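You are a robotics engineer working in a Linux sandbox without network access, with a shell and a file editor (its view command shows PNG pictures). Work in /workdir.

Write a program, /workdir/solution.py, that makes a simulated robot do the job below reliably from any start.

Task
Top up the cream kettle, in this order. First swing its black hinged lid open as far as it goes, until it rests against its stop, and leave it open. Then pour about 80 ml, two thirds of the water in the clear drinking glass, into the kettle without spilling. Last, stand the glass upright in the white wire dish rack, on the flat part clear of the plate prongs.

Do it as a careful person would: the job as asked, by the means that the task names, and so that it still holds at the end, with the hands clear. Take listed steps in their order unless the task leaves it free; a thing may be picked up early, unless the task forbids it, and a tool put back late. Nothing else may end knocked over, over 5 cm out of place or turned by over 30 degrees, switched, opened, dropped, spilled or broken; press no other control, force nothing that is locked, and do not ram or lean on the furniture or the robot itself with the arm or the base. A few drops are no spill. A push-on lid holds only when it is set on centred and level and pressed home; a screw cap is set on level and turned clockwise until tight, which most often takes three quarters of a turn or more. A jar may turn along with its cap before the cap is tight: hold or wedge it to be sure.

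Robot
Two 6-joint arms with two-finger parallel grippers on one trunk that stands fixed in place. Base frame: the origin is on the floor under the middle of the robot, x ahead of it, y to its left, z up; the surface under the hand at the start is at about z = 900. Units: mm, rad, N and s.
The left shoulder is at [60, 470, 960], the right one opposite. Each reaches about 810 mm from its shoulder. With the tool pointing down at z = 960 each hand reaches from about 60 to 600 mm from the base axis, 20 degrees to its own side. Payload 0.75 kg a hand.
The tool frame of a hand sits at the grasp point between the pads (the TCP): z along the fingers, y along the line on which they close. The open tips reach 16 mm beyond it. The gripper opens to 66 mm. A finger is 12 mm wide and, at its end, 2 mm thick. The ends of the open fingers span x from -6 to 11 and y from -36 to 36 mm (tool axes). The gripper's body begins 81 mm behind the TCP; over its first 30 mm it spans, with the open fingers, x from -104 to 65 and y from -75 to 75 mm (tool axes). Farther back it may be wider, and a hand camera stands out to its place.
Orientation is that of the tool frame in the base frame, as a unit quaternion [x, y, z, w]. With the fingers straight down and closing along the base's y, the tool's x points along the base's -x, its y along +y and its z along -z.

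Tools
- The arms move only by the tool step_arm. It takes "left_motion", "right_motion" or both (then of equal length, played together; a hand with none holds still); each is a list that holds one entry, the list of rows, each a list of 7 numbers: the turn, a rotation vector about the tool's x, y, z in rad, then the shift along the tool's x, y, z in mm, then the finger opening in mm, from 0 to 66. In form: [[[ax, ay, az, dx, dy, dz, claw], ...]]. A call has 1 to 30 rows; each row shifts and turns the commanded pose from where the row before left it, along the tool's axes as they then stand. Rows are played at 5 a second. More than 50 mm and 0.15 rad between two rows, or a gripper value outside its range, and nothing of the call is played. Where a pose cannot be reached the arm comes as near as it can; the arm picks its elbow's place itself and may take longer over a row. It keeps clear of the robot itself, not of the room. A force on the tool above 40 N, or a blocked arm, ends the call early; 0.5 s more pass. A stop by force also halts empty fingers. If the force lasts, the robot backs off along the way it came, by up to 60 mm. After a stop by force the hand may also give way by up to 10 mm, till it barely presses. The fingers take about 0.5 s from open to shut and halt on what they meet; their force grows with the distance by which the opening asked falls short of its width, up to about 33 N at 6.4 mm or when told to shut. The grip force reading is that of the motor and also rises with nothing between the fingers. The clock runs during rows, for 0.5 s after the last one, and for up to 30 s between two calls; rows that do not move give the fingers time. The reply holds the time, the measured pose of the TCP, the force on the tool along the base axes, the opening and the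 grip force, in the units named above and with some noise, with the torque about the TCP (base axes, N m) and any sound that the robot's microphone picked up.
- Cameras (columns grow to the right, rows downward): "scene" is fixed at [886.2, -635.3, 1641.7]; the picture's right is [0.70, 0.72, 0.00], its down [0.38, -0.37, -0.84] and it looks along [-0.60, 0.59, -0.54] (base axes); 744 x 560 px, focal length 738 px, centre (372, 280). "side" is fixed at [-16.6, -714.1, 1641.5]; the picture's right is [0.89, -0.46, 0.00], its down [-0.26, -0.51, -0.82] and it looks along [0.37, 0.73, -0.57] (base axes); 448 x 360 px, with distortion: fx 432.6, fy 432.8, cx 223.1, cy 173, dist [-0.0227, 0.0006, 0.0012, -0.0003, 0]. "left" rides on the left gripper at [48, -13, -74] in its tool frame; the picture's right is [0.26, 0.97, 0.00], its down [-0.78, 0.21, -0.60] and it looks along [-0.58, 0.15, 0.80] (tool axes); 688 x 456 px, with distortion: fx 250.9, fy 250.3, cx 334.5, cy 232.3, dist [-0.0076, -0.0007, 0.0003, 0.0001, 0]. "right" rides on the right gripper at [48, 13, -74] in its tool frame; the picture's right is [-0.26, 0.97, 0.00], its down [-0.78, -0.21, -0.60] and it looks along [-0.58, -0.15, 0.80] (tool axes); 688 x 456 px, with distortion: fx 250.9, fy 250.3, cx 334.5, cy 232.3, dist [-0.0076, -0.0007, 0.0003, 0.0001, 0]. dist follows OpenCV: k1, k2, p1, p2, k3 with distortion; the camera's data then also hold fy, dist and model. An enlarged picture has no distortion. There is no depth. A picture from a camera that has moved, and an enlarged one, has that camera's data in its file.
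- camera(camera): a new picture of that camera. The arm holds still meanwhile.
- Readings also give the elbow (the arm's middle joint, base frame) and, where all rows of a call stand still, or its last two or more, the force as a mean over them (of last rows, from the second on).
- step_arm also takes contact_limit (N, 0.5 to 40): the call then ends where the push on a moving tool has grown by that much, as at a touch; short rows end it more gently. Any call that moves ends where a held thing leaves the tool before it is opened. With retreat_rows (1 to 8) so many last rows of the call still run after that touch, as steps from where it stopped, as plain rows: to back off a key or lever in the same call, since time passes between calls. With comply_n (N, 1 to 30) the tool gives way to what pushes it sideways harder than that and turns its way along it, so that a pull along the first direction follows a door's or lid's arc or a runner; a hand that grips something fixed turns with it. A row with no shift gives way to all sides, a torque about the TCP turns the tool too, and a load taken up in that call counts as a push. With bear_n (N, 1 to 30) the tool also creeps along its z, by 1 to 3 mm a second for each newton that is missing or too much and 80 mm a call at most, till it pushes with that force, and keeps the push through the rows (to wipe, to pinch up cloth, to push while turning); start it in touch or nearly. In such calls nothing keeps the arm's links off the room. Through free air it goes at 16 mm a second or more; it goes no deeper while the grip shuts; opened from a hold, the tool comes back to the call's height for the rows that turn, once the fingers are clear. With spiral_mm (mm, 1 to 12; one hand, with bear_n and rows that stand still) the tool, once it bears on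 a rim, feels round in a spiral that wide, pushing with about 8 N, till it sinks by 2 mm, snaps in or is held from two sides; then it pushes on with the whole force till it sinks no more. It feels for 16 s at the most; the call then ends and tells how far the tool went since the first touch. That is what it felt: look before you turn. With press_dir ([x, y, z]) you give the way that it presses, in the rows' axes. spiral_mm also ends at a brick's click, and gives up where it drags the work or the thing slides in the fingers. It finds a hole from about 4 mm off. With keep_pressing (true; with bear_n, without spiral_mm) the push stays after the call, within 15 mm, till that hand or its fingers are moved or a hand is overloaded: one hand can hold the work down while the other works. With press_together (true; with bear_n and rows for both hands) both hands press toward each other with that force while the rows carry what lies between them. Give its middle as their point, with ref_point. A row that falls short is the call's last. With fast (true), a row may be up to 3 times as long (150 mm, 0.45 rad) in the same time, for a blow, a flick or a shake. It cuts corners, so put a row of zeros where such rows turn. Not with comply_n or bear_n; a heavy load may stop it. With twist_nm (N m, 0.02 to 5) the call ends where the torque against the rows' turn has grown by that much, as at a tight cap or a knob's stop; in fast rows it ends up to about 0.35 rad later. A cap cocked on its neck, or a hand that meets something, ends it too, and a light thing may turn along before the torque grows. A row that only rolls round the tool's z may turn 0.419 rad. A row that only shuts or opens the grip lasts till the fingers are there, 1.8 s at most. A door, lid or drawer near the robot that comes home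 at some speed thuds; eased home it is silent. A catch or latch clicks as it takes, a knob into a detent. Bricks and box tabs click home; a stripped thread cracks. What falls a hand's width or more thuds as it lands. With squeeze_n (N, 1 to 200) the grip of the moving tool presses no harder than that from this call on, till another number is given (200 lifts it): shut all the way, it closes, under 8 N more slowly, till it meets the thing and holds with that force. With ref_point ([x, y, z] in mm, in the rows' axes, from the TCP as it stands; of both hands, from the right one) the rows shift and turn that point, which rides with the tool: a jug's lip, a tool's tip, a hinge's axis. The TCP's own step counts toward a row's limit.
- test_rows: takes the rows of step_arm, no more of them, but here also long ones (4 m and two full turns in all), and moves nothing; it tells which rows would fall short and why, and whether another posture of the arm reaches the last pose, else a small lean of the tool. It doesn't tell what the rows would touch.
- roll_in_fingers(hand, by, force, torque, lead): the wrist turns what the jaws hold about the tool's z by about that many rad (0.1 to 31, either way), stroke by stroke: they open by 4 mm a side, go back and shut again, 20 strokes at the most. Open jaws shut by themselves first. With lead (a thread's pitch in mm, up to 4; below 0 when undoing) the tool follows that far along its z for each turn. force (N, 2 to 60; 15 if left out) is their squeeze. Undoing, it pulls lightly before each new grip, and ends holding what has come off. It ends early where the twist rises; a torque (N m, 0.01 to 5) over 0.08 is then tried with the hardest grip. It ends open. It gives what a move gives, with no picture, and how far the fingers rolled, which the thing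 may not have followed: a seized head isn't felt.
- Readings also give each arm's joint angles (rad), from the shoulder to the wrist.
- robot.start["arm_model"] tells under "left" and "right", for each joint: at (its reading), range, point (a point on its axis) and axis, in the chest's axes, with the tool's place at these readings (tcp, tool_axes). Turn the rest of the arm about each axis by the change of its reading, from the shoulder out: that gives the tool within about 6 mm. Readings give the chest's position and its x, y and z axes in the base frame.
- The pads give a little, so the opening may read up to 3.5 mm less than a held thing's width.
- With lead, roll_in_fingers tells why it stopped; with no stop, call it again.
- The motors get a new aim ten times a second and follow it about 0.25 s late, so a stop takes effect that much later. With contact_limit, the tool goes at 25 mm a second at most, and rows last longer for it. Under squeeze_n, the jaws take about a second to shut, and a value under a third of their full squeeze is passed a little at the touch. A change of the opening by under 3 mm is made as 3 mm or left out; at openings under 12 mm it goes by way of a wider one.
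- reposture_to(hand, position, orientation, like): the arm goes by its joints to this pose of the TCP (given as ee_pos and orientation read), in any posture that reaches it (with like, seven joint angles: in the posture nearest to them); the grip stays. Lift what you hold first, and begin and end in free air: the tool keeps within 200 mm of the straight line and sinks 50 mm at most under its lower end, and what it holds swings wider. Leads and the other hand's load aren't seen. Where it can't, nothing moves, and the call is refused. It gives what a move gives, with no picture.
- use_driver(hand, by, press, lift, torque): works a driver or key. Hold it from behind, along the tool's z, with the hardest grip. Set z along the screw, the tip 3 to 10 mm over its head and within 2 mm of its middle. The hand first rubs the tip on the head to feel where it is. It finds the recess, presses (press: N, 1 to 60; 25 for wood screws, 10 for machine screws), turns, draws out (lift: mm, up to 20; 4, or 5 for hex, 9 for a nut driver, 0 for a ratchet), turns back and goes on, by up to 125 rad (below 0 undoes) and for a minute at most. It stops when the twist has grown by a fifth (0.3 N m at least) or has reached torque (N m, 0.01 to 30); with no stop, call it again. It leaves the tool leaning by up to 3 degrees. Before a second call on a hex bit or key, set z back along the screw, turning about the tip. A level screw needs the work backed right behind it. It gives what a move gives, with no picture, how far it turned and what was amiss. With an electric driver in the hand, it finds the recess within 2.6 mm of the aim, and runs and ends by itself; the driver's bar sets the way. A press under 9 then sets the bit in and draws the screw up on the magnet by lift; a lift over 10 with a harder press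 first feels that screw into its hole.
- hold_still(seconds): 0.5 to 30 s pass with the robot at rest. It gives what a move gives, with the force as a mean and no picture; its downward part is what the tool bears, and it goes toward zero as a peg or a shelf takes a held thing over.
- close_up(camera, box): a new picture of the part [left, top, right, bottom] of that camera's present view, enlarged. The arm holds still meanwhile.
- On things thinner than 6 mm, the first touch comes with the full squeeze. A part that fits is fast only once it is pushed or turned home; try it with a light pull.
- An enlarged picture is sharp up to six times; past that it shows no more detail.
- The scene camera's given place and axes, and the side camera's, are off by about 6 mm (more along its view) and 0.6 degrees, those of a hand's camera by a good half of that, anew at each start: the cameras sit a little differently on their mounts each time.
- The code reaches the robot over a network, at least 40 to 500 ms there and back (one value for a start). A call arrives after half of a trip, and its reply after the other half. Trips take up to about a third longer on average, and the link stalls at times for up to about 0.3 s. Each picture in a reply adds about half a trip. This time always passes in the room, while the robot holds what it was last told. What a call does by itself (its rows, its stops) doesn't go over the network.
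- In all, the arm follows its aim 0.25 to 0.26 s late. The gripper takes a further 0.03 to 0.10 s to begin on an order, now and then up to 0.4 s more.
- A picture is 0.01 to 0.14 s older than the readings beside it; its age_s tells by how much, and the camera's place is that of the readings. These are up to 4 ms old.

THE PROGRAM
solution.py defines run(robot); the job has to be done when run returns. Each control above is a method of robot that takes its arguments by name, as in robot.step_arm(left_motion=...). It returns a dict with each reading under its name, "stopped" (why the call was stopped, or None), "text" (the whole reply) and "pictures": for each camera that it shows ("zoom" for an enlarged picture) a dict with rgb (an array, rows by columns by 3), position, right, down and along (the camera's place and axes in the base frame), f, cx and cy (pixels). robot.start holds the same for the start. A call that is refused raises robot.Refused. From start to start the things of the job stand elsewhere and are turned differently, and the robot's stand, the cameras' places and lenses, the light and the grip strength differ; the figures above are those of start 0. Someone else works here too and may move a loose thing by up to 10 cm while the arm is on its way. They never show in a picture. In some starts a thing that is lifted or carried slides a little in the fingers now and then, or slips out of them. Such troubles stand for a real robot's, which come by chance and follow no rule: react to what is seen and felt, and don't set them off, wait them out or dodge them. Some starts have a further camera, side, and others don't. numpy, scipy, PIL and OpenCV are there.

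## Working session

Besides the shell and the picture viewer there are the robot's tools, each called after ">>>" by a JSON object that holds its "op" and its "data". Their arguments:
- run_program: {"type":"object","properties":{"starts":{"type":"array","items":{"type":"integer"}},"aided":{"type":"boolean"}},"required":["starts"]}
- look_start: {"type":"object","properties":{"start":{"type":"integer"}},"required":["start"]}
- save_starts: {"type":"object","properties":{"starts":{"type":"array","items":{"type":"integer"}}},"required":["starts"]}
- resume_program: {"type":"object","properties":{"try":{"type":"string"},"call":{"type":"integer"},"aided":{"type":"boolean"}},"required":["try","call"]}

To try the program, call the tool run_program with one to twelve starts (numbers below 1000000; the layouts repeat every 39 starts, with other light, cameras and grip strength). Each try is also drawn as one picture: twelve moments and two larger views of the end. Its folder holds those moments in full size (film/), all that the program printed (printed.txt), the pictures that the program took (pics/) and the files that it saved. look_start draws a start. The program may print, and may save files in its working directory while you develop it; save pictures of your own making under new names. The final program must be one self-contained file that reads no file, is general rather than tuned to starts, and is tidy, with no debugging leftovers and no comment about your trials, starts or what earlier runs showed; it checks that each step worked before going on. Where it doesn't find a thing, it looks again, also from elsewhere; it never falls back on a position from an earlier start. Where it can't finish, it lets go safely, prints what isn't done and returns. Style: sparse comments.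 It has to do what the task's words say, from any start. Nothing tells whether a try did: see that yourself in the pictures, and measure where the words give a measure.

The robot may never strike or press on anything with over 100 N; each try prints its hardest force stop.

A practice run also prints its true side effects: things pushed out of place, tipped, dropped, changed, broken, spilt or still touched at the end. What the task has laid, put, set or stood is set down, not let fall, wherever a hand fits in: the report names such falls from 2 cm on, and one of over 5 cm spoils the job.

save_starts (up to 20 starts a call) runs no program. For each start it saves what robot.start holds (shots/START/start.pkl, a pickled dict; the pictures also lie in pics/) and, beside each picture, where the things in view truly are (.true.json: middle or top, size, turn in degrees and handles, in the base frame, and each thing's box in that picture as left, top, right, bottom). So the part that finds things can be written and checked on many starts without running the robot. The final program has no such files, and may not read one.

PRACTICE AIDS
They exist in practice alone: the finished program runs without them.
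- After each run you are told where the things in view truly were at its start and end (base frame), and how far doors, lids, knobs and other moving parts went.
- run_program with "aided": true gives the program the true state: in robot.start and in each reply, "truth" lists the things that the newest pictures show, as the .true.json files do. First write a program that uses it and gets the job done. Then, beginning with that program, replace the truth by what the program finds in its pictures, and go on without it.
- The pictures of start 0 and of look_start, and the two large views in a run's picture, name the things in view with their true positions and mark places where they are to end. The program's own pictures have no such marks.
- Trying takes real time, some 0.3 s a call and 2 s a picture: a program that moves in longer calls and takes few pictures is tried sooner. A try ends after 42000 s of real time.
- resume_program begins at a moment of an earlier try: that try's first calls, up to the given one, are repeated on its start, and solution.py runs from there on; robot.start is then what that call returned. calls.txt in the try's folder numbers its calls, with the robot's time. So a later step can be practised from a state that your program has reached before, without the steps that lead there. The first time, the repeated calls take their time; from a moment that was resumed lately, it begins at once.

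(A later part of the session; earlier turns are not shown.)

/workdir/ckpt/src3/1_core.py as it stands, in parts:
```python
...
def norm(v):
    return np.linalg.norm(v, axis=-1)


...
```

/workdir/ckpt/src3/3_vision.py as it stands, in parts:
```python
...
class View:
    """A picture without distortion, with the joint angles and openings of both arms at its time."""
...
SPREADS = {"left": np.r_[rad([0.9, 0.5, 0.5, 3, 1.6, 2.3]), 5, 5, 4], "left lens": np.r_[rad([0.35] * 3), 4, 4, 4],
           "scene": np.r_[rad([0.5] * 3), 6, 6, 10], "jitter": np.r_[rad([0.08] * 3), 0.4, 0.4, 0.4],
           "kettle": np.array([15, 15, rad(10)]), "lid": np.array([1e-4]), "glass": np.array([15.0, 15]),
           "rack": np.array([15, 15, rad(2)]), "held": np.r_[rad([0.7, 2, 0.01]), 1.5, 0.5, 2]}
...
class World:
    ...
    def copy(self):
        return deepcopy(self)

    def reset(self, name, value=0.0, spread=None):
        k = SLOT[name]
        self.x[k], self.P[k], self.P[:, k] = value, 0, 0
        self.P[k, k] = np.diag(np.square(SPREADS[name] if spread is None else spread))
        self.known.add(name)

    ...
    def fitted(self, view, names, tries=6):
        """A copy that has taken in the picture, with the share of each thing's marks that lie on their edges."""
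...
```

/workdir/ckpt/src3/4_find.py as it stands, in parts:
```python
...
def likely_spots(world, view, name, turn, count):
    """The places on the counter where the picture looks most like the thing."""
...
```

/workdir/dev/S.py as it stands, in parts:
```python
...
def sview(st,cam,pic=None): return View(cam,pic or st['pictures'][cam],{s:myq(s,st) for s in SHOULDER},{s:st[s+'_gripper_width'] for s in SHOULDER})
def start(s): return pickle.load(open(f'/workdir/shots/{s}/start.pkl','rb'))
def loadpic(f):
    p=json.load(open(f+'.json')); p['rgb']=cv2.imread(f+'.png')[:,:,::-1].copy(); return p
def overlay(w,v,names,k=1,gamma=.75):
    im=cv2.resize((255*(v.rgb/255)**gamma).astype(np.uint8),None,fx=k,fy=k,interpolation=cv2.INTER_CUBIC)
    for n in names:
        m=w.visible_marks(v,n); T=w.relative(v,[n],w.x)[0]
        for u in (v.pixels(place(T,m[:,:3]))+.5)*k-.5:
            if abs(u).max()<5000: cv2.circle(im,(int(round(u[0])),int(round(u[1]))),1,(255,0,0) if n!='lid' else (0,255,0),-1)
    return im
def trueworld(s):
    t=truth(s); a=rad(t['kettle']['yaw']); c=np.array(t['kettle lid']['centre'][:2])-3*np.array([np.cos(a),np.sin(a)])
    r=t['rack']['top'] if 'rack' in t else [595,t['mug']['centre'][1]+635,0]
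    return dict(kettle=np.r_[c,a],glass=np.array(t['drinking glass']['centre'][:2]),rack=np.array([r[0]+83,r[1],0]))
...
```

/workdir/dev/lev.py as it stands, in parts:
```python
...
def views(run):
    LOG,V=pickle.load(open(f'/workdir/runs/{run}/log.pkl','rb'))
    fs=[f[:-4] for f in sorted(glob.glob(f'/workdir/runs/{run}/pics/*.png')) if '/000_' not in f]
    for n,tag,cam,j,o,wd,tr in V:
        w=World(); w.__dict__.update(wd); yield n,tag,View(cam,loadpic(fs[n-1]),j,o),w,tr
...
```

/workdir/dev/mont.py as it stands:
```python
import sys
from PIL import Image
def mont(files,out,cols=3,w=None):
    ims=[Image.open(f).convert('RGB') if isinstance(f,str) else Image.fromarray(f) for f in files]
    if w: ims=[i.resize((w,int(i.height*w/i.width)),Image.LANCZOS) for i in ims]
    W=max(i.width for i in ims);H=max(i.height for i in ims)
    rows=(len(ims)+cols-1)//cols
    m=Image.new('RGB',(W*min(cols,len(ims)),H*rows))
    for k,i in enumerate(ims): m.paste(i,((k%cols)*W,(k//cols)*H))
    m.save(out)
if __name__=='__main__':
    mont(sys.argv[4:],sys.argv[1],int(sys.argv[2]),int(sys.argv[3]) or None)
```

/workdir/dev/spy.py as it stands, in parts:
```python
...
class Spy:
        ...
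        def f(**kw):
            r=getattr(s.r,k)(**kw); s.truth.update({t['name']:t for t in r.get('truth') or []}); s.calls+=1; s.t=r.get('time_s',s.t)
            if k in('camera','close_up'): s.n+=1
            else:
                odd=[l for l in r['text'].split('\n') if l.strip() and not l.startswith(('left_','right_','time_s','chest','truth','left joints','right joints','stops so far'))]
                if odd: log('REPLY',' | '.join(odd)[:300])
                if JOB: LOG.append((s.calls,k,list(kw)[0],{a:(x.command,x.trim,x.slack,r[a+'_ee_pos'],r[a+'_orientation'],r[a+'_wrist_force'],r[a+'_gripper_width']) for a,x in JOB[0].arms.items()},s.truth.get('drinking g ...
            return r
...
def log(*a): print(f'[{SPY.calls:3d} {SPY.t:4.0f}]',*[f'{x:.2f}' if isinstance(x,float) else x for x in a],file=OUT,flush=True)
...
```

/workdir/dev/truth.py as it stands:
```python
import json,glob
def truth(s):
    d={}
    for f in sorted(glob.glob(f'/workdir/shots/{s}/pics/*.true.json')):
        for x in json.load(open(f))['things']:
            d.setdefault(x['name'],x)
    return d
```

```bash
cd /workdir && sed -n 225,249p src/2_shapes.py; sed -n 1,25p src/3_vision.py; cat dev/spy.py; cat dev/x6.py; cat dev/res.py; cat dev/lev.py; ls runs
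```

```text
ROW_TIME = 0.2


def pouring_tilts(volume, keep):
    """The tilt at which water starts to run, and the tilts, row by row, that leave `keep` in the glass.

    A trickle would cling to the glass and drip off beside the kettle, so the pour is brisk and ends sharply.
    """
    onset = np.interp(volume, CAPACITY, TILTS)
    ready = onset - rad(12)

    def rows(last):
        out = np.linspace(ready + rad(2), last, 1 + int((last - ready) / rad(4)))
        return np.r_[ready, out, [last] * 3, np.arange(last - rad(8), ready, -rad(8)), ready, ready]

    def kept(last):
        left = volume
        for capacity in np.interp(-rows(last), -TILTS, CAPACITY):
            excess = max(left - capacity, 0)
            left -= excess - excess / (1 + WEIR * excess * ROW_TIME)
        return left

    return onset, rows(min(np.arange(onset, rad(95), rad(0.25)), key=lambda last: abs(kept(last) - keep)))


# ---------------------------------------------------------------- pictures

def sample(image, u):
    """Image values at pixel positions of any shape."""
    flat = u.reshape(-1, 2).astype(np.float32)
    flat = np.pad(flat, ((0, -len(flat) % 1024), (0, 0))).reshape(-1, 1024, 2)
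    values = cv2.remap(image, flat, None, cv2.INTER_LINEAR, borderMode=cv2.BORDER_REPLICATE)
    return values.reshape((-1,) + image.shape[2:])[:u[..., 0].size].reshape(u.shape[:-1] + image.shape[2:])


def camera_pose(picture):
    U, _, V = np.linalg.svd(np.column_stack([picture["right"], picture["down"], picture["along"]]))
    T = shift(picture["position"])
    T[:3, :3] = U @ V
    return T


class View:
    """A picture without distortion, with the joint angles and openings of both arms at its time."""

    def __init__(self, camera, picture, joints, openings):
        self.camera, self.joints, self.openings = camera, joints, openings
        self.told = camera_pose(picture)
        self.f, self.centre = picture["f"], np.array([picture["cx"], picture["cy"]])
        self.rgb = np.ascontiguousarray(picture["rgb"])


# ---- development logging
import pickle,time,traceback
np.set_printoptions(precision=1,suppress=True,linewidth=200)
VIEWS=[];LOG=[];OUT=open('log.txt','w')
class Spy:
    def __init__(s,robot): s.r=robot; s.start=robot.start; s.Refused=robot.Refused; s.truth={t['name']:t for t in robot.start.get('truth') or []}; s.n=0; s.calls=0; s.t=0
    def __getattr__(s,k):
        def f(**kw):
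            r=getattr(s.r,k)(**kw); s.truth.update({t['name']:t for t in r.get('truth') or []}); s.calls+=1; s.t=r.get('time_s',s.t)
            if k in('camera','close_up'): s.n+=1
            else:
                odd=[l for l in r['text'].split('\n') if l.strip() and not l.startswith(('left_','right_','time_s','chest','truth','left joints','right joints','stops so far'))]
                if odd: log('REPLY',' | '.join(odd)[:300])
                if JOB: LOG.append((s.calls,k,list(kw)[0],{a:(x.command,x.trim,x.slack,r[a+'_ee_pos'],r[a+'_orientation'],r[a+'_wrist_force'],r[a+'_gripper_width']) for a,x in JOB[0].arms.items()},s.truth.get('drinking glass')))
            return r
        return f
SPY=None; JOB=[]
_init=Job.__init__
def init(self,r): _init(self,r); JOB.append(self)
Job.__init__=init
def log(*a): print(f'[{SPY.calls:3d} {SPY.t:4.0f}]',*[f'{x:.2f}' if isinstance(x,float) else x for x in a],file=OUT,flush=True)
def state(job):
    t=SPY.truth; w=job.world; o=[]
    if 'kettle' in t and 'kettle lid' in t:
        k=t['kettle']; a=rad(k['yaw']); o+=['K',(w['kettle'][:2]-(np.array(k['centre'][:2])-31*np.array([np.cos(a),np.sin(a)]))).round(),round(np.degrees(wrap(w['kettle'][2]-a))),'lid',t['kettle lid']['now'],round(np.degrees(w['lid'][0]))]
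    if 'drinking glass' in t:
        g=t['drinking glass']
        if w.hand: G=job.tool(w.hand)@w.load(); o+=['H',job.middle('held')-g['centre'],'tilt',g['tilt'],round(np.degrees(np.arccos(G[2,2])),1),np.degrees(w['held'][:2]),w['held'][3:]]
        else: o+=['G',w['glass']-g['centre'][:2],g['centre'],g['tilt']]
    return o
def traced(owner,name,show=lambda r:r):
    f=getattr(owner,name) if owner else globals()[name]
    def g(*a,**k):
        t=time.process_time()
        try: r=f(*a,**k)
        except Trouble as e: log(name,'TROUBLE',e); raise
        if name=='plan_pour' and not a[0].hand or name=='bear' and not np.any(a[3]): return r
        log(name,*[x for x in a if isinstance(x,(str,int))],'->',(a[3][-1],np.array(a[0].arms[a[1]].force),a[0].arms[a[1]].pose[:3,3]) if name=='bear' else show(r),f'cpu {time.process_time()-t:.0f}',*(state(a[0]) if owner and name not in('observe','bear','resync') else [])); return r
    if owner: setattr(owner,name,g)
    else: globals()[name]=g
for n in 'bear find study_kettle read_lid review_lid regroup swing_lid pull_knob press_on water take lift drop_hold check_hold set_down fetch pour rack_glass grip resync'.split(): traced(Job,n)
traced(None,'water_level',lambda r:np.round(r,2).tolist()); traced(None,'bare_spots',len); traced(None,'located',lambda r:r is not None); traced(None,'plan_spot'); traced(None,'plan_opening',lambda r:(round(r[0]),r[1] and r[1][0],r[1] and r[1][2]))
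traced(None,'grip_options',lambda r:[round(c) for c,_ in r])
_shoot=Rig.shoot
def shoot(self,*a):
    v=_shoot(self,*a); v.n=SPY.n; v.zoom=len(a)>1; return v
Rig.shoot=shoot
_obs=Job.observe; _fit=World.fitted
def observe(self,view,names=THINGS):
    before=self.world.copy().__dict__; got=[]
    def fitted(w,*a):
        r=_fit(w,*a); got.append(r[1]); return r
    World.fitted=fitted
    try: r=_obs(self,view,names)
    finally: World.fitted=_fit
    n=getattr(view,'n',0); tag=traceback.extract_stack()[-2].name
    if n: VIEWS.append((n,tag,view.camera,view.joints,view.openings,before,dict(SPY.truth)))
    log('  see',n,view.camera+'*'*getattr(view,'zoom',0),tag,*[f'{k} {x:.2f}'+('' if k in r else '!') for k,x in (got[0] if got else {}).items()]); return r
Job.observe=observe
_held=held_in
def held_in(w,views,score):
    r=_held(w,views,score)
    if score:
        for v in views: VIEWS.append((v.n,'check_hold',v.camera,v.joints,v.openings,w.copy().__dict__,dict(SPY.truth)))
    print(f'{r[0]:.2f}{r[1]["held"][3:].round()}',end=' ',file=OUT); return r
_settle=Rig.settle
def settle(self,side,pose,within=1.2):
    n=SPY.calls; _settle(self,side,pose,within)
    if SPY.calls-n>2: log('  settle',side,SPY.calls-n,np.degrees(self.world.joints(side,pose)-self.arms[side].q),np.degrees(self.arms[side].trim),self.arms[side].slack/SLACK)
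Rig.settle=settle
traced(None,'plan_pour',lambda r:[(round(c),round(np.degrees(wrap(p[1]-p[0]))),int(p[2])) for c,p in r[:1]])
_run=run
def run(robot):
    global SPY
    SPY=Spy(robot); t=time.process_time()
    try: _run(SPY)
    finally: pickle.dump((LOG,VIEWS),open('log.pkl','wb')); log('cpu',time.process_time()-t)
def experiment(job):
    side='left'; w=job.world
    def rel():
        job.shoot('scene'); g=SPY.truth['drinking glass']; T=job.tool(side)
        return place(inv(T),np.array([g['centre']]))[0], T[2,3]-g['centre'][2]+56, g['tilt'], job.arms[side].opening
    for k in range(CYCLES):
        try:
            g=np.array(SPY.truth['drinking glass']['centre']); 
            if SPY.truth['drinking glass']['tilt']>20: break
            job.world.reset('glass',g[:2],[1,1]); spot=np.r_[g[:2],900]
            grip,stand=plan_take(job.world,side,spot,[(0,glass_grip(rad(PITCH),H))])[1]; pose=stand@grip
            job.arms[side].claw=OPEN
            if k==0: job.travel(side,job.world.joints(side,pose@shift(-70*EZ)))
            job.still_there('glass',side)
            pose=shift(job.world.pose('glass')[:3,3]-spot)@pose
            job.reach(side,pose,2); job.relax(side); job.grip(side,0.0); job.arms[side].payload=.25
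            log('CYCLE',k,*rel())
            job.glide(side,[shift(35*EZ)@pose],SLOW); log(' 35',*rel())
            job.glide(side,[shift(190*EZ)@pose],CARRY); log(' 190',*rel())
            job.glide(side,[shift([0,60,190])@pose,shift(50*EZ)@pose],CARRY); r=rel(); log(' 50',*r)
            job.glide(side,[shift((r[1]-grip[2,3]+6)*EZ)@pose],SLOW); job.press_on(side,-EZ,30)
        except Trouble as e: log('TROUBLE',e,*rel())
        job.arms[side].payload=0; job.relax(side); job.grip(side,OPEN); job.back_off(side,50); job.shoot('scene')
# usage: res.py RUN picture_number experiment.py [NAME=VALUE ...]: solution.py for resume_program
import sys,pickle,glob,base64,re,zlib,numpy as np
run,n,exp=sys.argv[1],int(sys.argv[2]),sys.argv[3]
LOG,V=pickle.load(open(f'/workdir/runs/{run}/log.pkl','rb'))
w=[v for v in V if v[0]==n][0][5]
call=int(re.search(rf'\[ *(\d+) +\d+\] +see {n} ',open(f'/workdir/runs/{run}/log.txt').read()).group(1))
st=pickle.load(open(f"/workdir/shots/{int(run.split('start')[1])%39}/start.pkl",'rb'))
st={k:v for k,v in st.items() if k.startswith(('left','right','pictures'))}
import json
for c in list(st['pictures']): del st['pictures'][c]
for f in glob.glob(f'/workdir/runs/{run}/pics/000_*.json'):
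    if 'true' in f: continue
    import cv2
    p=json.load(open(f)); p['rgb']=cv2.imread(f[:-5]+'.png').shape; st['pictures'][f.split('000_')[1][:-5]]=p
w={k:(v.tolist() if isinstance(v,np.ndarray) else v) for k,v in w.items()}
src=''.join(open(f).read() for f in sorted(glob.glob('/workdir/src/*.py')))+open('/workdir/dev/spy.py').read()
src+=f'''
ST={st!r}
WD={w!r}
{chr(10).join(sys.argv[4:])}
def _run(robot):
    for p in ST['pictures'].values(): p['rgb']=np.zeros(p['rgb'],np.uint8)
    robot.start=ST; job=Job(robot); job.world.__dict__.update({{k:np.array(v) if isinstance(v,list) else v for k,v in WD.items()}})
    job.read(robot.hold_still(seconds=0.5))
    for s,a in job.arms.items():
        a.command=a.pose; a.claw=0.0 if s==job.world.hand or a.opening<3 else a.opening; a.claw=min(a.claw,66.0); a.payload=0.25*(s==job.world.hand)
    job.spots=[job.world.pose('glass')[:3,3]]
    experiment(job)
'''+open('/workdir/dev/'+exp).read()
open('/workdir/solution.py','w').write(src); print('call',call)
from S import *
def views(run):
    LOG,V=pickle.load(open(f'/workdir/runs/{run}/log.pkl','rb'))
    fs=[f[:-4] for f in sorted(glob.glob(f'/workdir/runs/{run}/pics/*.png')) if '/000_' not in f]
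    for n,tag,cam,j,o,wd,tr in V:
        w=World(); w.__dict__.update(wd); yield n,tag,View(cam,loadpic(fs[n-1]),j,o),w,tr
if __name__=='__main__':
  ims=[]
  for n,tag,v,w,tr in views('006_start0'):
    if tag=='level':
        w.loosen('glass',[2,2]); w,sh=w.fitted(v,['glass']); print(sh,w['glass'],tr['drinking glass']['centre'])
        T=w.relative(v,['glass'],w.x)[0]; eye=inv(T)[:3,3]; a=bearing(eye)
        # unwrap: silhouette plane through the axis
        r,z=np.meshgrid(np.arange(-40,40,.125),np.arange(135,-20,-.125))
        P=vec(-r*np.sin(a),r*np.cos(a),z); im=sample(v.rgb,v.pixels(place(T,P))).copy()
        im=(255*(im/255)**.7).astype(np.uint8)
        for zz in range(0,120,10):
            y=int((135-zz)*8); cv2.line(im,(0,y),(30,y),(255,0,0)); cv2.putText(im,str(zz),(32,y+4),0,.4,(255,0,0))
        for zz in np.arange(0,112,2):
            for s in (1,-1): cv2.circle(im,(int((40+s*np.interp(zz,GLASS_Z,GLASS_R))*8),int((135-zz)*8)),1,(255,0,0),-1)
        ims.append(im); print(np.degrees(np.arctan2(eye[2]-56,norm(eye[:2]))))
  mont(ims,'/workdir/dev/v.png',2)
003_start0
004_start12
004_start14
004_start3
004_start7
005_start7
006_start0
007_start0
007_start21
007_start7
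008_start1
008_start2
008_start5
008_start8
009_start1
009_start2
009_start5
010_start0
010_start21
011_start0
012_start0
012_start13
012_start2
012_start9
013_start1
013_start2
013_start3
013_start4
013_start5
013_start6
014_start6
015_start6
016_start6
017_start1
017_start13
017_start17
017_start23
017_start28
017_start3
017_start4
017_start6
018_start1
018_start10
018_start11
018_start13
018_start14
018_start15
018_start16
018_start17
018_start18
018_start19
018_start20
018_start28
019_start17
```

```bash
cd /workdir && head -75 runs/018_start18/log.txt | cut -c1-230; cat dev/S.py; cat dev/p.py
```

```text
[  0    0]   see 0 left survey fingers 0.98
[  0    0]   see 0 right survey fingers 0.98
[  2    2] resync left -> None cpu 0
[  4    6]   see 2 left search_views fingers 0.96
[  4    6] located rack -> True cpu 4
[  4    6] located body 0 -> False cpu 1
[  4    6] located glass 0 -> True cpu 1
[  6   17] resync right -> None cpu 0
[  8   21]   see 3 right search_views rack 0.61 glass 0.03! fingers 0.85
[  8   21] located body 0 -> True cpu 1
[ 11   35]   see 4 left study_kettle body 0.68 glass 0.00! fingers 0.89
[ 13   40]   see 5 left study_kettle rack 0.78 body 0.63 glass 0.00! fingers 0.92
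[ 16   50]   see 6 right study_kettle rack 0.59 body 0.77 glass 0.18! fingers 0.94
[ 18   55]   see 7 right study_kettle rack 0.57 body 0.80 fingers 0.74
[ 19   55]   see 8 scene* study_kettle kettle 0.02!
[ 19   55]   see 7 right study_kettle kettle 0.87
[ 19   55]   see 6 right study_kettle kettle 0.88
[ 19   55]   see 5 left study_kettle kettle 0.66
[ 19   55]   see 4 left study_kettle kettle 0.75
[ 19   55]   see 3 right study_kettle kettle 0.85
[ 19   55]   see 3 right read_lid lid 0.71
[ 19   55]   see 4 left read_lid lid 0.85
[ 19   55]   see 5 left read_lid lid 0.93
[ 19   55]   see 6 right read_lid lid 0.77
[ 19   55]   see 7 right read_lid lid 0.65
[ 19   55]   see 8 scene* read_lid lid 0.03!
[ 19   55] read_lid -> None cpu 1 K [ 1. -5.] 0 lid -0.00 0 G [ 175.  -643.3] [429.0, 360.0, 956.0] 0
[ 19   55] study_kettle -> None cpu 3 K [ 1. -5.] 0 lid -0.00 0 G [ 175.  -643.3] [429.0, 360.0, 956.0] 0
[ 19   55] find rack kettle glass -> None cpu 12 K [ 1. -5.] 0 lid -0.00 0 G [ 175.  -643.3] [429.0, 360.0, 956.0] 0
[ 19   55] plan_opening -> (6, 'left', np.float64(0.3)) cpu 0
[ 21   63]   see 9 right still_there rack 0.64 lid 0.76 glass 0.02! fingers 0.24!
[ 22   63]   see 10 scene* <genexpr> rack 0.42 kettle 0.01! lid 0.11!
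[ 23   63]   see 11 side* <genexpr> kettle 0.64 lid 0.83
[ 26   76]   see 12 left still_there kettle 0.54 lid 0.55 glass 0.05! fingers 0.63
[ 31   85] press_on right 36 -> True cpu 0 K [ 1. -4.] 0 lid -0.00 0 G [ 174.9 -641.6] [429.0, 360.0, 956.0] 0
[ 32   87] bear right -> (array([ -0.,  -0., -22.]), array([ 1.3,  5.5, 30.3]), array([ 301.1,  -56.8, 1127.1])) cpu 0
[ 37   98]   settle left 4 [-0.   0.1 -0.1  0.2  0.1 -0.1] [-0.1  0.1 -0.2  0.2  0.1 -0.3] [0.8 0.8 1.1 0.8 1.  1.3]
[ 38   98]   see 13 left still_there kettle 0.66 lid 0.72 glass 0.03! fingers 0.61
[ 43  108] grip left -> 22.60 cpu 0 K [ 1. -5.] 0 lid 0.00 0 G [ 174.9 -641.7] [429.0, 360.0, 956.0] 0
[ 44  109] bear left -> (array([-0.2,  1.4,  6.9]), array([ 10.1, -11.4,   0. ]), array([ 322.8,  -37.5, 1121.9])) cpu 0
[ 45  111] bear left -> (array([-0.2,  1.8,  9.3]), array([ -8.6,   6.2, -19. ]), array([ 322.7,  -37.5, 1122. ])) cpu 0
[ 46  112] bear left -> (array([-0.3,  2.3, 11.8]), array([  3.7,  -5.4, -11.3]), array([ 322.7,  -37.6, 1121.9])) cpu 0
[ 47  113] bear left -> (array([-0.4,  2.8, 14.2]), array([  3.4,  -5.2, -14.8]), array([ 322.8,  -37.6, 1122. ])) cpu 0
[ 48  115] bear left -> (array([-0.4,  3.3, 16.7]), array([ -0.7,   7.5, -13.6]), array([ 323.2,  -33.1, 1139.8])) cpu 0
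[ 58  135] pull_knob left -> None cpu 0 K [ 3. -6.] 0 lid 82.00 82 G [ 174.9 -641.7] [429.0, 360.0, 956.0] 0
[ 60  138] grip left -> 37.80 cpu 0 K [ 3. -6.] 0 lid 81.00 82 G [ 174.9 -641.7] [429.0, 360.0, 956.0] 0
[ 65  154] swing_lid -> None cpu 2 K [ 3. -6.] 0 lid 81.80 82 G [ 174.9 -641.7] [429.0, 360.0, 956.0] 0
[ 68  166] grip right -> 66.00 cpu 0 K [ 3. -6.] 0 lid 81.80 82 G [ 174.9 -641.7] [429.0, 360.0, 956.0] 0
[ 69  168] grip left -> 66.00 cpu 0 K [ 3. -6.] 0 lid 81.80 82 G [ 174.9 -641.7] [429.0, 360.0, 956.0] 0
[ 72  174]   see 14 scene* <genexpr> rack 0.43 kettle 0.05!
[ 72  174]   see 15 left <genexpr> rack 0.84 kettle 0.73 fingers 0.94
[ 72  174]   see 14 scene* read_lid lid 0.14!
[ 72  174]   see 15 left read_lid lid 0.84
[ 72  174] read_lid -> None cpu 0 K [ 1. -6.] 0 lid 81.80 82 G [ 175.  -641.4] [429.0, 360.0, 956.0] 0
[ 72  174] review_lid -> None cpu 1 K [ 1. -6.] 0 lid 81.80 82 G [ 175.  -641.4] [429.0, 360.0, 956.0] 0
[ 75  185]   see 16 right inspect_glass glass 0.06! fingers 0.91
[ 77  185]   see 17 right* inspect_glass glass 0.04!
[ 77  185]   see 18 scene* inspect_glass glass 0.05!
[ 81  196]   see 20 left search_views rack 0.77 kettle 0.69 fingers 0.95
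[ 81  196] located glass 0 -> False cpu 1
[ 83  196] located glass 0 -> False cpu 1
[ 85  196] located glass 0 -> False cpu 1
[ 87  196] located glass 0 -> False cpu 0
[ 89  196] located glass 0 -> True cpu 0
[ 89  196] find glass -> None cpu 4 K [ 1. -5.] 0 lid 81.80 82 G [-1.  53.5] [429.0, 360.0, 956.0] 0
[ 91  210]   see 29 left inspect_glass rack 0.71 glass 0.05! fingers 0.95
[ 93  210]   see 30 left* inspect_glass glass 0.07!
[ 93  210]   see 31 scene* inspect_glass glass 0.56
[ 94  210] bare_spots -> 3 cpu 0
[ 94  210] water_level -> [74.5, 0.77] cpu 0
[ 94  210] water -> 120.49 cpu 6 K [ 1. -5.] 0 lid 81.80 82 G [-1.5 53.2] [429.0, 360.0, 956.0] 0
[ 94  210] grip_options left -> [32, 50] cpu 1
[ 94  210] grip_options right -> [8, 8, 8, 9] cpu 1
[ 94  210] plan_spot -> (inf, None) cpu 0
[ 96  217]   see 33 left inspect_glass rack 0.70 glass 0.06! fingers 0.96
import glob,pickle,json,time,sys
sys.path.insert(0,'/workdir/dev')
for _f in sorted(glob.glob('/workdir/src/*.py')): exec(compile(open(_f).read(),_f,'exec'))
from truth import truth
from mont import mont
np.set_printoptions(precision=2,suppress=True,linewidth=170)
def ee(r,s):
    T=shift(r[s+'_ee_pos']); T[:3,:3]=Rotation.from_quat(r[s+'_orientation']).as_matrix(); return T
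def myq(side,r): return inverse(side,ee(r,side))
def sview(st,cam,pic=None): return View(cam,pic or st['pictures'][cam],{s:myq(s,st) for s in SHOULDER},{s:st[s+'_gripper_width'] for s in SHOULDER})
def start(s): return pickle.load(open(f'/workdir/shots/{s}/start.pkl','rb'))
def loadpic(f):
    p=json.load(open(f+'.json')); p['rgb']=cv2.imread(f+'.png')[:,:,::-1].copy(); return p
def overlay(w,v,names,k=1,gamma=.75):
    im=cv2.resize((255*(v.rgb/255)**gamma).astype(np.uint8),None,fx=k,fy=k,interpolation=cv2.INTER_CUBIC)
    for n in names:
        m=w.visible_marks(v,n); T=w.relative(v,[n],w.x)[0]
        for u in (v.pixels(place(T,m[:,:3]))+.5)*k-.5:
            if abs(u).max()<5000: cv2.circle(im,(int(round(u[0])),int(round(u[1]))),1,(255,0,0) if n!='lid' else (0,255,0),-1)
    return im
def trueworld(s):
    t=truth(s); a=rad(t['kettle']['yaw']); c=np.array(t['kettle lid']['centre'][:2])-3*np.array([np.cos(a),np.sin(a)])
    r=t['rack']['top'] if 'rack' in t else [595,t['mug']['centre'][1]+635,0]
    return dict(kettle=np.r_[c,a],glass=np.array(t['drinking glass']['centre'][:2]),rack=np.array([r[0]+83,r[1],0]))
def tworld(s):
    w=World()
    for k,v in trueworld(s).items(): w.reset(k,v)
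    return w
# usage: p.py run cols width n n n...   (n = picture number in order, from 1)
import sys,glob; from mont import mont
fs=[f for f in sorted(glob.glob(f'/workdir/runs/{sys.argv[1]}/pics/*.png')) if '/000_' not in f]
mont([fs[int(n)-1] for n in sys.argv[4:]],'/workdir/dev/v.png',int(sys.argv[2]),int(sys.argv[3]))
```

```bash
cd /workdir/dev && cat > t3.py <<'E'
from lev import *
ims=[]
for n,tag,v,w,tr in views('018_start18'):
    if n in(2,3,4): print(n,v.camera,'rack',w['rack'],'scene',np.degrees(w['scene'][:3]),w['scene'][3:],'left',np.degrees(w['left'][:6]),w['left'][6:])
    if n==3:
        st=start(18); p=loadpic('/workdir/runs/018_start18/pics/000_scene'); sv=View('scene',p,v.joints,v.openings)
        ims.append(overlay(w,sv,['rack'],1))
    if n==2: pass
    if n==4: 
        ims.append(overlay(w,sv,['rack','body'],1)); break
print(trueworld(18))
mont(ims,'/workdir/dev/v.png',2)
E
python t3.py
```

```text
2 left rack [-0. -0.  0.] scene [-0. -0. -0.] [ 0. -0.  0.] left [ 0.  0. -0.  0. -0. -0.] [0. 0. 0.]
3 right rack [678.61 286.65   0.  ] scene [-0.64 -0.43 -0.01] [-4.97 -8.32 30.9 ] left [-0.91  0.52  0.15 -1.38 -0.69  1.46] [  0.31 -10.14   0.36]
4 left rack [676.52 303.32   0.  ] scene [-0.52 -0.56 -0.03] [ -9.85 -15.1   41.2 ] left [-0.3   0.04  0.08 -1.36 -0.05  2.06] [-0.16  0.19 -1.41]
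{'kettle': array([321.37, -24.98,   1.69]), 'glass': array([429., 360.]), 'rack': array([678., 310.,   0.])}
```

View /workdir/dev/v.png

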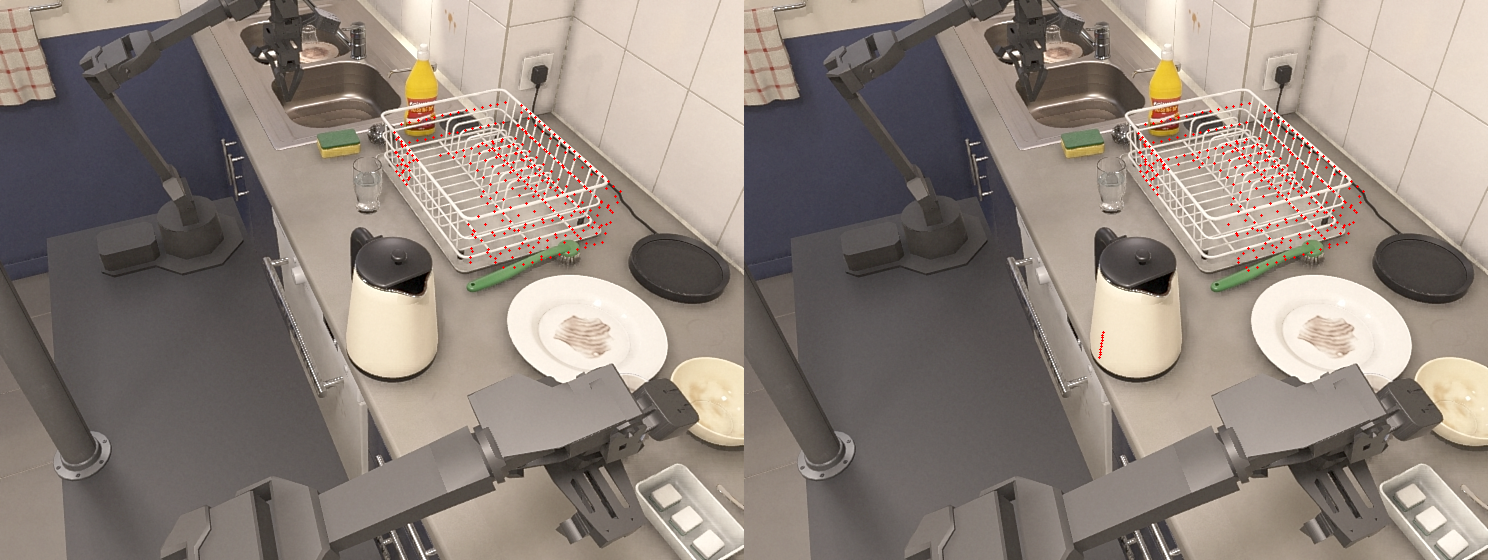

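```bash
cd /workdir/dev && cat > t3.py <<'E'
from lev import *
import sys
def first(run):
    for n,tag,v,w,tr in views(run):
        if n==2:
            fs=[f[:-4] for f in sorted(glob.glob(f'/workdir/runs/{run}/pics/*.png')) if '/000_' not in f]
            st=start(int(run.split('start')[1])%39)
            sv=sview(st,'scene',loadpic(fs[0]))
            w,_=w.fitted(v,['fingers'])
            return w,[sv,v]
if __name__=='__main__':
  for run in sys.argv[1:]:
    w,vs=first(run); s=int(run.split('start')[1])%39
    print(run,trueworld(s)['rack'])
    for view in vs:
        for spot in likely_spots(w,view,'rack',0,8):
            t=w.copy(); t.reset('rack',[*spot[:2],0],[40,40,.05]); t,sh=t.fitted(view,['rack'],0)
            o=[u for u in vs if u is not view][0]
            b,sh2=t.fitted(o,['rack'])
            print(view.camera,spot[:2],t['rack'],round(sh.get('rack',0),2),'->',b['rack'],round(sh2.get('rack',0),2),(b['scene']/SPREADS['scene']).round(1))
E
python t3.py 018_start18 018_start17
```

```text
018_start18 [678. 310.   0.]
scene [720. 460.] [685.85 452.38  -0.03] 0.46 -> [680.87 444.86  -0.02] 0.35 [ 0.6 -1.8  1.7  0.3  2.5  2. ]
scene [720. 270.] [681.59 223.34  -0.  ] 0.53 -> [677.86 251.49   0.  ] 0.51 [-1.8 -0.8 -0.2 -0.9 -1.8  2.7]
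scene [775. 455.] [753.84 449.32  -0.01] 0.3 -> [762.73 437.46  -0.02] 0.3 [-0.3 -0.5  1.6  0.7  0.7 -0.1]
scene [775. 550.] [755.43 541.38  -0.02] 0.24 -> [762.78 536.12  -0.02] 0.25 [-0.2 -0.6  1.5  0.4  0.4  0.5]
scene [720. 300.] [681.94 257.9   -0.  ] 0.58 -> [678.57 286.8    0.  ] 0.78 [-1.3 -0.9 -0.  -0.8 -1.4  3.1]
scene [720. 550.] [685.18 522.04  -0.02] 0.38 -> [680.41 511.61  -0.01] 0.26 [-0.4 -1.2  1.1  0.3  2.1  1.3]
scene [675. 520.] [689.29 545.09   0.  ] 0.25 -> [681.44 543.09   0.01] 0.23 [ 0.8  0.  -0.6 -0.2  0.1 -1.2]
scene [705. 520.] [684.22 492.69  -0.02] 0.4 -> [679.   484.52  -0.01] 0.3 [-0.5 -1.2  0.9  0.1  1.9  1.5]
left [750. 155.] [754.52 160.42   0.01] 0.2 -> [725.82 139.62  -0.03] 0.42 [-1.7  2.6  2.6  2.6  0.4  1.3]
left [800. 335.] [794.06 326.77   0.03] 0.4 -> [781.74 305.12  -0.01] 0.41 [-1.9  2.2  0.4  1.3 -0.3  1. ]
left [860. 335.] [855.67 328.56   0.02] 0.26 -> [839.47 305.23  -0.01] 0.3 [-1.8  2.4  0.5  1.4 -0.3  1.3]
left [750. 185.] [754.11 190.42   0.01] 0.21 -> [741.68 194.17  -0.01] 0.27 [-2.1  2.1  0.7  1.7  1.7  0.1]
left [695. 155.] [684.66 149.67   0.02] 0.34 -> [679.66 156.38   0.01] 0.43 [-3.   0.6 -0.2  0.7  2.1 -1. ]
left [745. 335.] [737.07 323.65   0.03] 0.43 -> [719.17 296.05  -0.03] 0.85 [-1.8  1.9  2.   2.   0.3  1.5]
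left [810. 185.] [808.78 187.47   0.02] 0.2 -> [803.23 195.57   0.  ] 0.22 [-2.5  1.   0.4  1.1  1.6 -0.9]
left [805. 155.] [810.   160.09   0.01] 0.16 -> [804.87 152.37  -0.01] 0.18 [ 0.   1.4 -1.2  0.3 -0.6 -1.1]
018_start17 [778. 310.   0.]
scene [780. 265.] [791.26 277.81  -0.01] 0.69 -> [784.29 300.57  -0.  ] 0.71 [ 0.7 -0.7 -0.4 -0.8 -1.   1.2]
scene [780. 235.] [791.77 257.88  -0.01] 0.61 -> [783.95 291.25  -0.01] 0.7 [ 1.2 -1.3 -0.1 -1.1 -1.5  1.9]
scene [780. 205.] [791.98 226.46  -0.01] 0.53 -> [783.91 258.93  -0.01] 0.48 [ 1.2 -1.2 -0.2 -1.1 -1.1  2. ]
scene [780. 285.] [791.52 307.33  -0.01] 0.88 -> [784.48 311.46  -0.  ] 0.71 [ 0.6 -0.4 -0.2 -0.3  0.1 -0.1]
scene [780. 170.] [790.12 184.47  -0.01] 0.48 -> [783.97 211.48  -0.  ] 0.41 [ 0.8 -0.8 -0.3 -0.8 -0.9  1. ]
scene [720. 265.] [726.58 278.2   -0.01] 0.38 -> [726.05 281.53  -0.01] 0.4 [ 0.5 -0.4  0.3 -0.1 -0.3 -0.1]
scene [745. 290.] [742.49 305.54  -0.02] 0.46 -> [772.61 293.96  -0.03] 0.71 [ 0.5  0.9  2.   0.9 -0.5  0.4]
scene [760. 290.] [743.94 299.99  -0.03] 0.57 -> [771.57 286.33  -0.05] 0.71 [ 0.6 -0.4  3.7  1.   0.8  1.6]
left [760. 270.] [781.34 277.91  -0.01] 0.5 -> [784.27 293.04  -0.01] 0.87 [ 0.5 -0.1 -0.   0.3  1.4 -1.4]
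left [730. 270.] [728.47 274.31  -0.01] 0.29 -> [743.56 304.2    0.02] 0.87 [ 0.4 -2.1 -1.4 -0.7  2.5 -2.6]
left [760. 560.] [759.66 566.45  -0.01] 0.18 -> [762.63 584.07   0.02] 0.26 [-0.1 -0.6 -1.4 -0.6  0.4 -1. ]
left [760. 345.] [779.86 340.57   0.01] 0.38 -> [780.89 324.71  -0.  ] 0.88 [ 0.7 -0.8 -0.5 -0.6 -0.6  0.6]
left [760. 305.] [781.69 308.81  -0.01] 0.71 -> [783.96 312.17  -0.  ] 0.88 [ 0.6 -0.5 -0.2 -0.3  0.1 -0.1]
left [760. 240.] [781.75 247.31  -0.01] 0.44 -> [785.2  274.08  -0.01] 0.87 [ 0.4  0.3  0.2  0.8  2.6 -2.7]
left [895. 270.] [892.76 270.78  -0.01] 0.27 -> [888.01 290.91   0.01] 0.45 [ 1.1  3.2 -0.8  1.1  0.6  0.1]
left [760. 330.] [783.33 340.37  -0.01] 0.51 -> [784.97 333.34  -0.  ] 0.87 [ 0.7 -0.8 -0.4 -0.9 -1.4  1.4]
```

```bash
cd /workdir/dev && cat > t4.py <<'E'
from t3 import *
import os
runs=[r for r in sorted(os.listdir('../runs')) if r[:3] in('012','013','017','018') and os.path.exists(f'../runs/{r}/log.pkl')]
D=[]
for run in runs:
    try: w,vs=first(run)
    except Exception as e: print(run,'x',e); continue
    D.append((run,w.__dict__,[(v.camera,v.__dict__) for v in vs]))
    s=int(run.split('start')[1])%39; tr=trueworld(s)['rack']; o=[]
    for view in vs:
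        t=w.copy(); t.reset('rack',tr,[2,2,.01]); t,sh=t.fitted(view,['rack']); o+=[round(sh['rack'],2)]
        spots=likely_spots(w,view,'rack',0,40)
        d=[norm(p[:2]-tr[:2]) for p in spots]
        o+=[(int(np.argmax(np.array(d)<22)) if min(d)<22 else None)]
    print(run,tr,o,flush=True)
E
python t4.py
```

```text
012_start0 [678. 210.   0.] [np.float64(0.84), 3, np.float64(0.68), 2]
012_start13 [678. 110.   0.] [np.float64(0.79), 0, np.float64(0.65), 3]
012_start2 [678. 260.   0.] [np.float64(0.87), 8, np.float64(0.79), None]
012_start9 [678. 260.   0.] [np.float64(0.82), 0, np.float64(0.76), None]
013_start1 [678. 310.   0.] [np.float64(0.85), 0, np.float64(0.77), 7]
013_start2 [678. 260.   0.] [np.float64(0.87), 8, np.float64(0.78), None]
013_start3 [678. 310.   0.] [np.float64(0.54), 0, np.float64(0.84), 0]
013_start4 [678. 210.   0.] [np.float64(0.79), 0, np.float64(0.78), None]
013_start5 [678. 360.   0.] [np.float64(0.65), 0, np.float64(0.8), 0]
013_start6 [678. 310.   0.] [np.float64(0.82), 0, np.float64(0.83), None]
017_start1 [678. 310.   0.] [np.float64(0.85), 0, np.float64(0.78), 7]
017_start13 [678. 110.   0.] [np.float64(0.79), 0, np.float64(0.66), 9]
017_start17 [778. 310.   0.] [np.float64(0.88), None, np.float64(0.71), 3]
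017_start23 [678. 260.   0.] [np.float64(0.79), 2, np.float64(0.79), 16]
017_start28 [778. 210.   0.] [np.float64(0.84), 0, np.float64(0.71), 12]
017_start3 [678. 310.   0.] [np.float64(0.54), 0, np.float64(0.82), 0]
017_start4 [678. 210.   0.] [np.float64(0.78), 0, np.float64(0.77), None]
017_start6 [678. 310.   0.] [np.float64(0.82), 0, np.float64(0.82), None]
018_start1 [678. 310.   0.] [np.float64(0.85), 0, np.float64(0.79), 8]
018_start10 [678. 310.   0.] [np.float64(0.78), 0, np.float64(0.78), 12]
018_start11 [678. 310.   0.] [np.float64(0.83), 0, np.float64(0.75), 11]
018_start13 [678. 110.   0.] [np.float64(0.79), 0, np.float64(0.66), 7]
018_start14 [678. 310.   0.] [np.float64(0.84), 0, np.float64(0.73), 14]
018_start15 [678. 310.   0.] [np.float64(0.73), 0, np.float64(0.82), None]
018_start16 [678. 260.   0.] [np.float64(0.8), 0, np.float64(0.75), 0]
018_start17 [778. 310.   0.] [np.float64(0.88), None, np.float64(0.71), 4]
018_start18 [678. 310.   0.] [np.float64(0.85), 10, np.float64(0.78), None]
018_start19 [678. 210.   0.] [np.float64(0.89), 0, np.float64(0.78), 0]
018_start20 [728. 260.   0.] [np.float64(0.79), 0, np.float64(0.72), 8]
018_start28 [778. 210.   0.] [np.float64(0.84), 0, np.float64(0.72), 9]
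```

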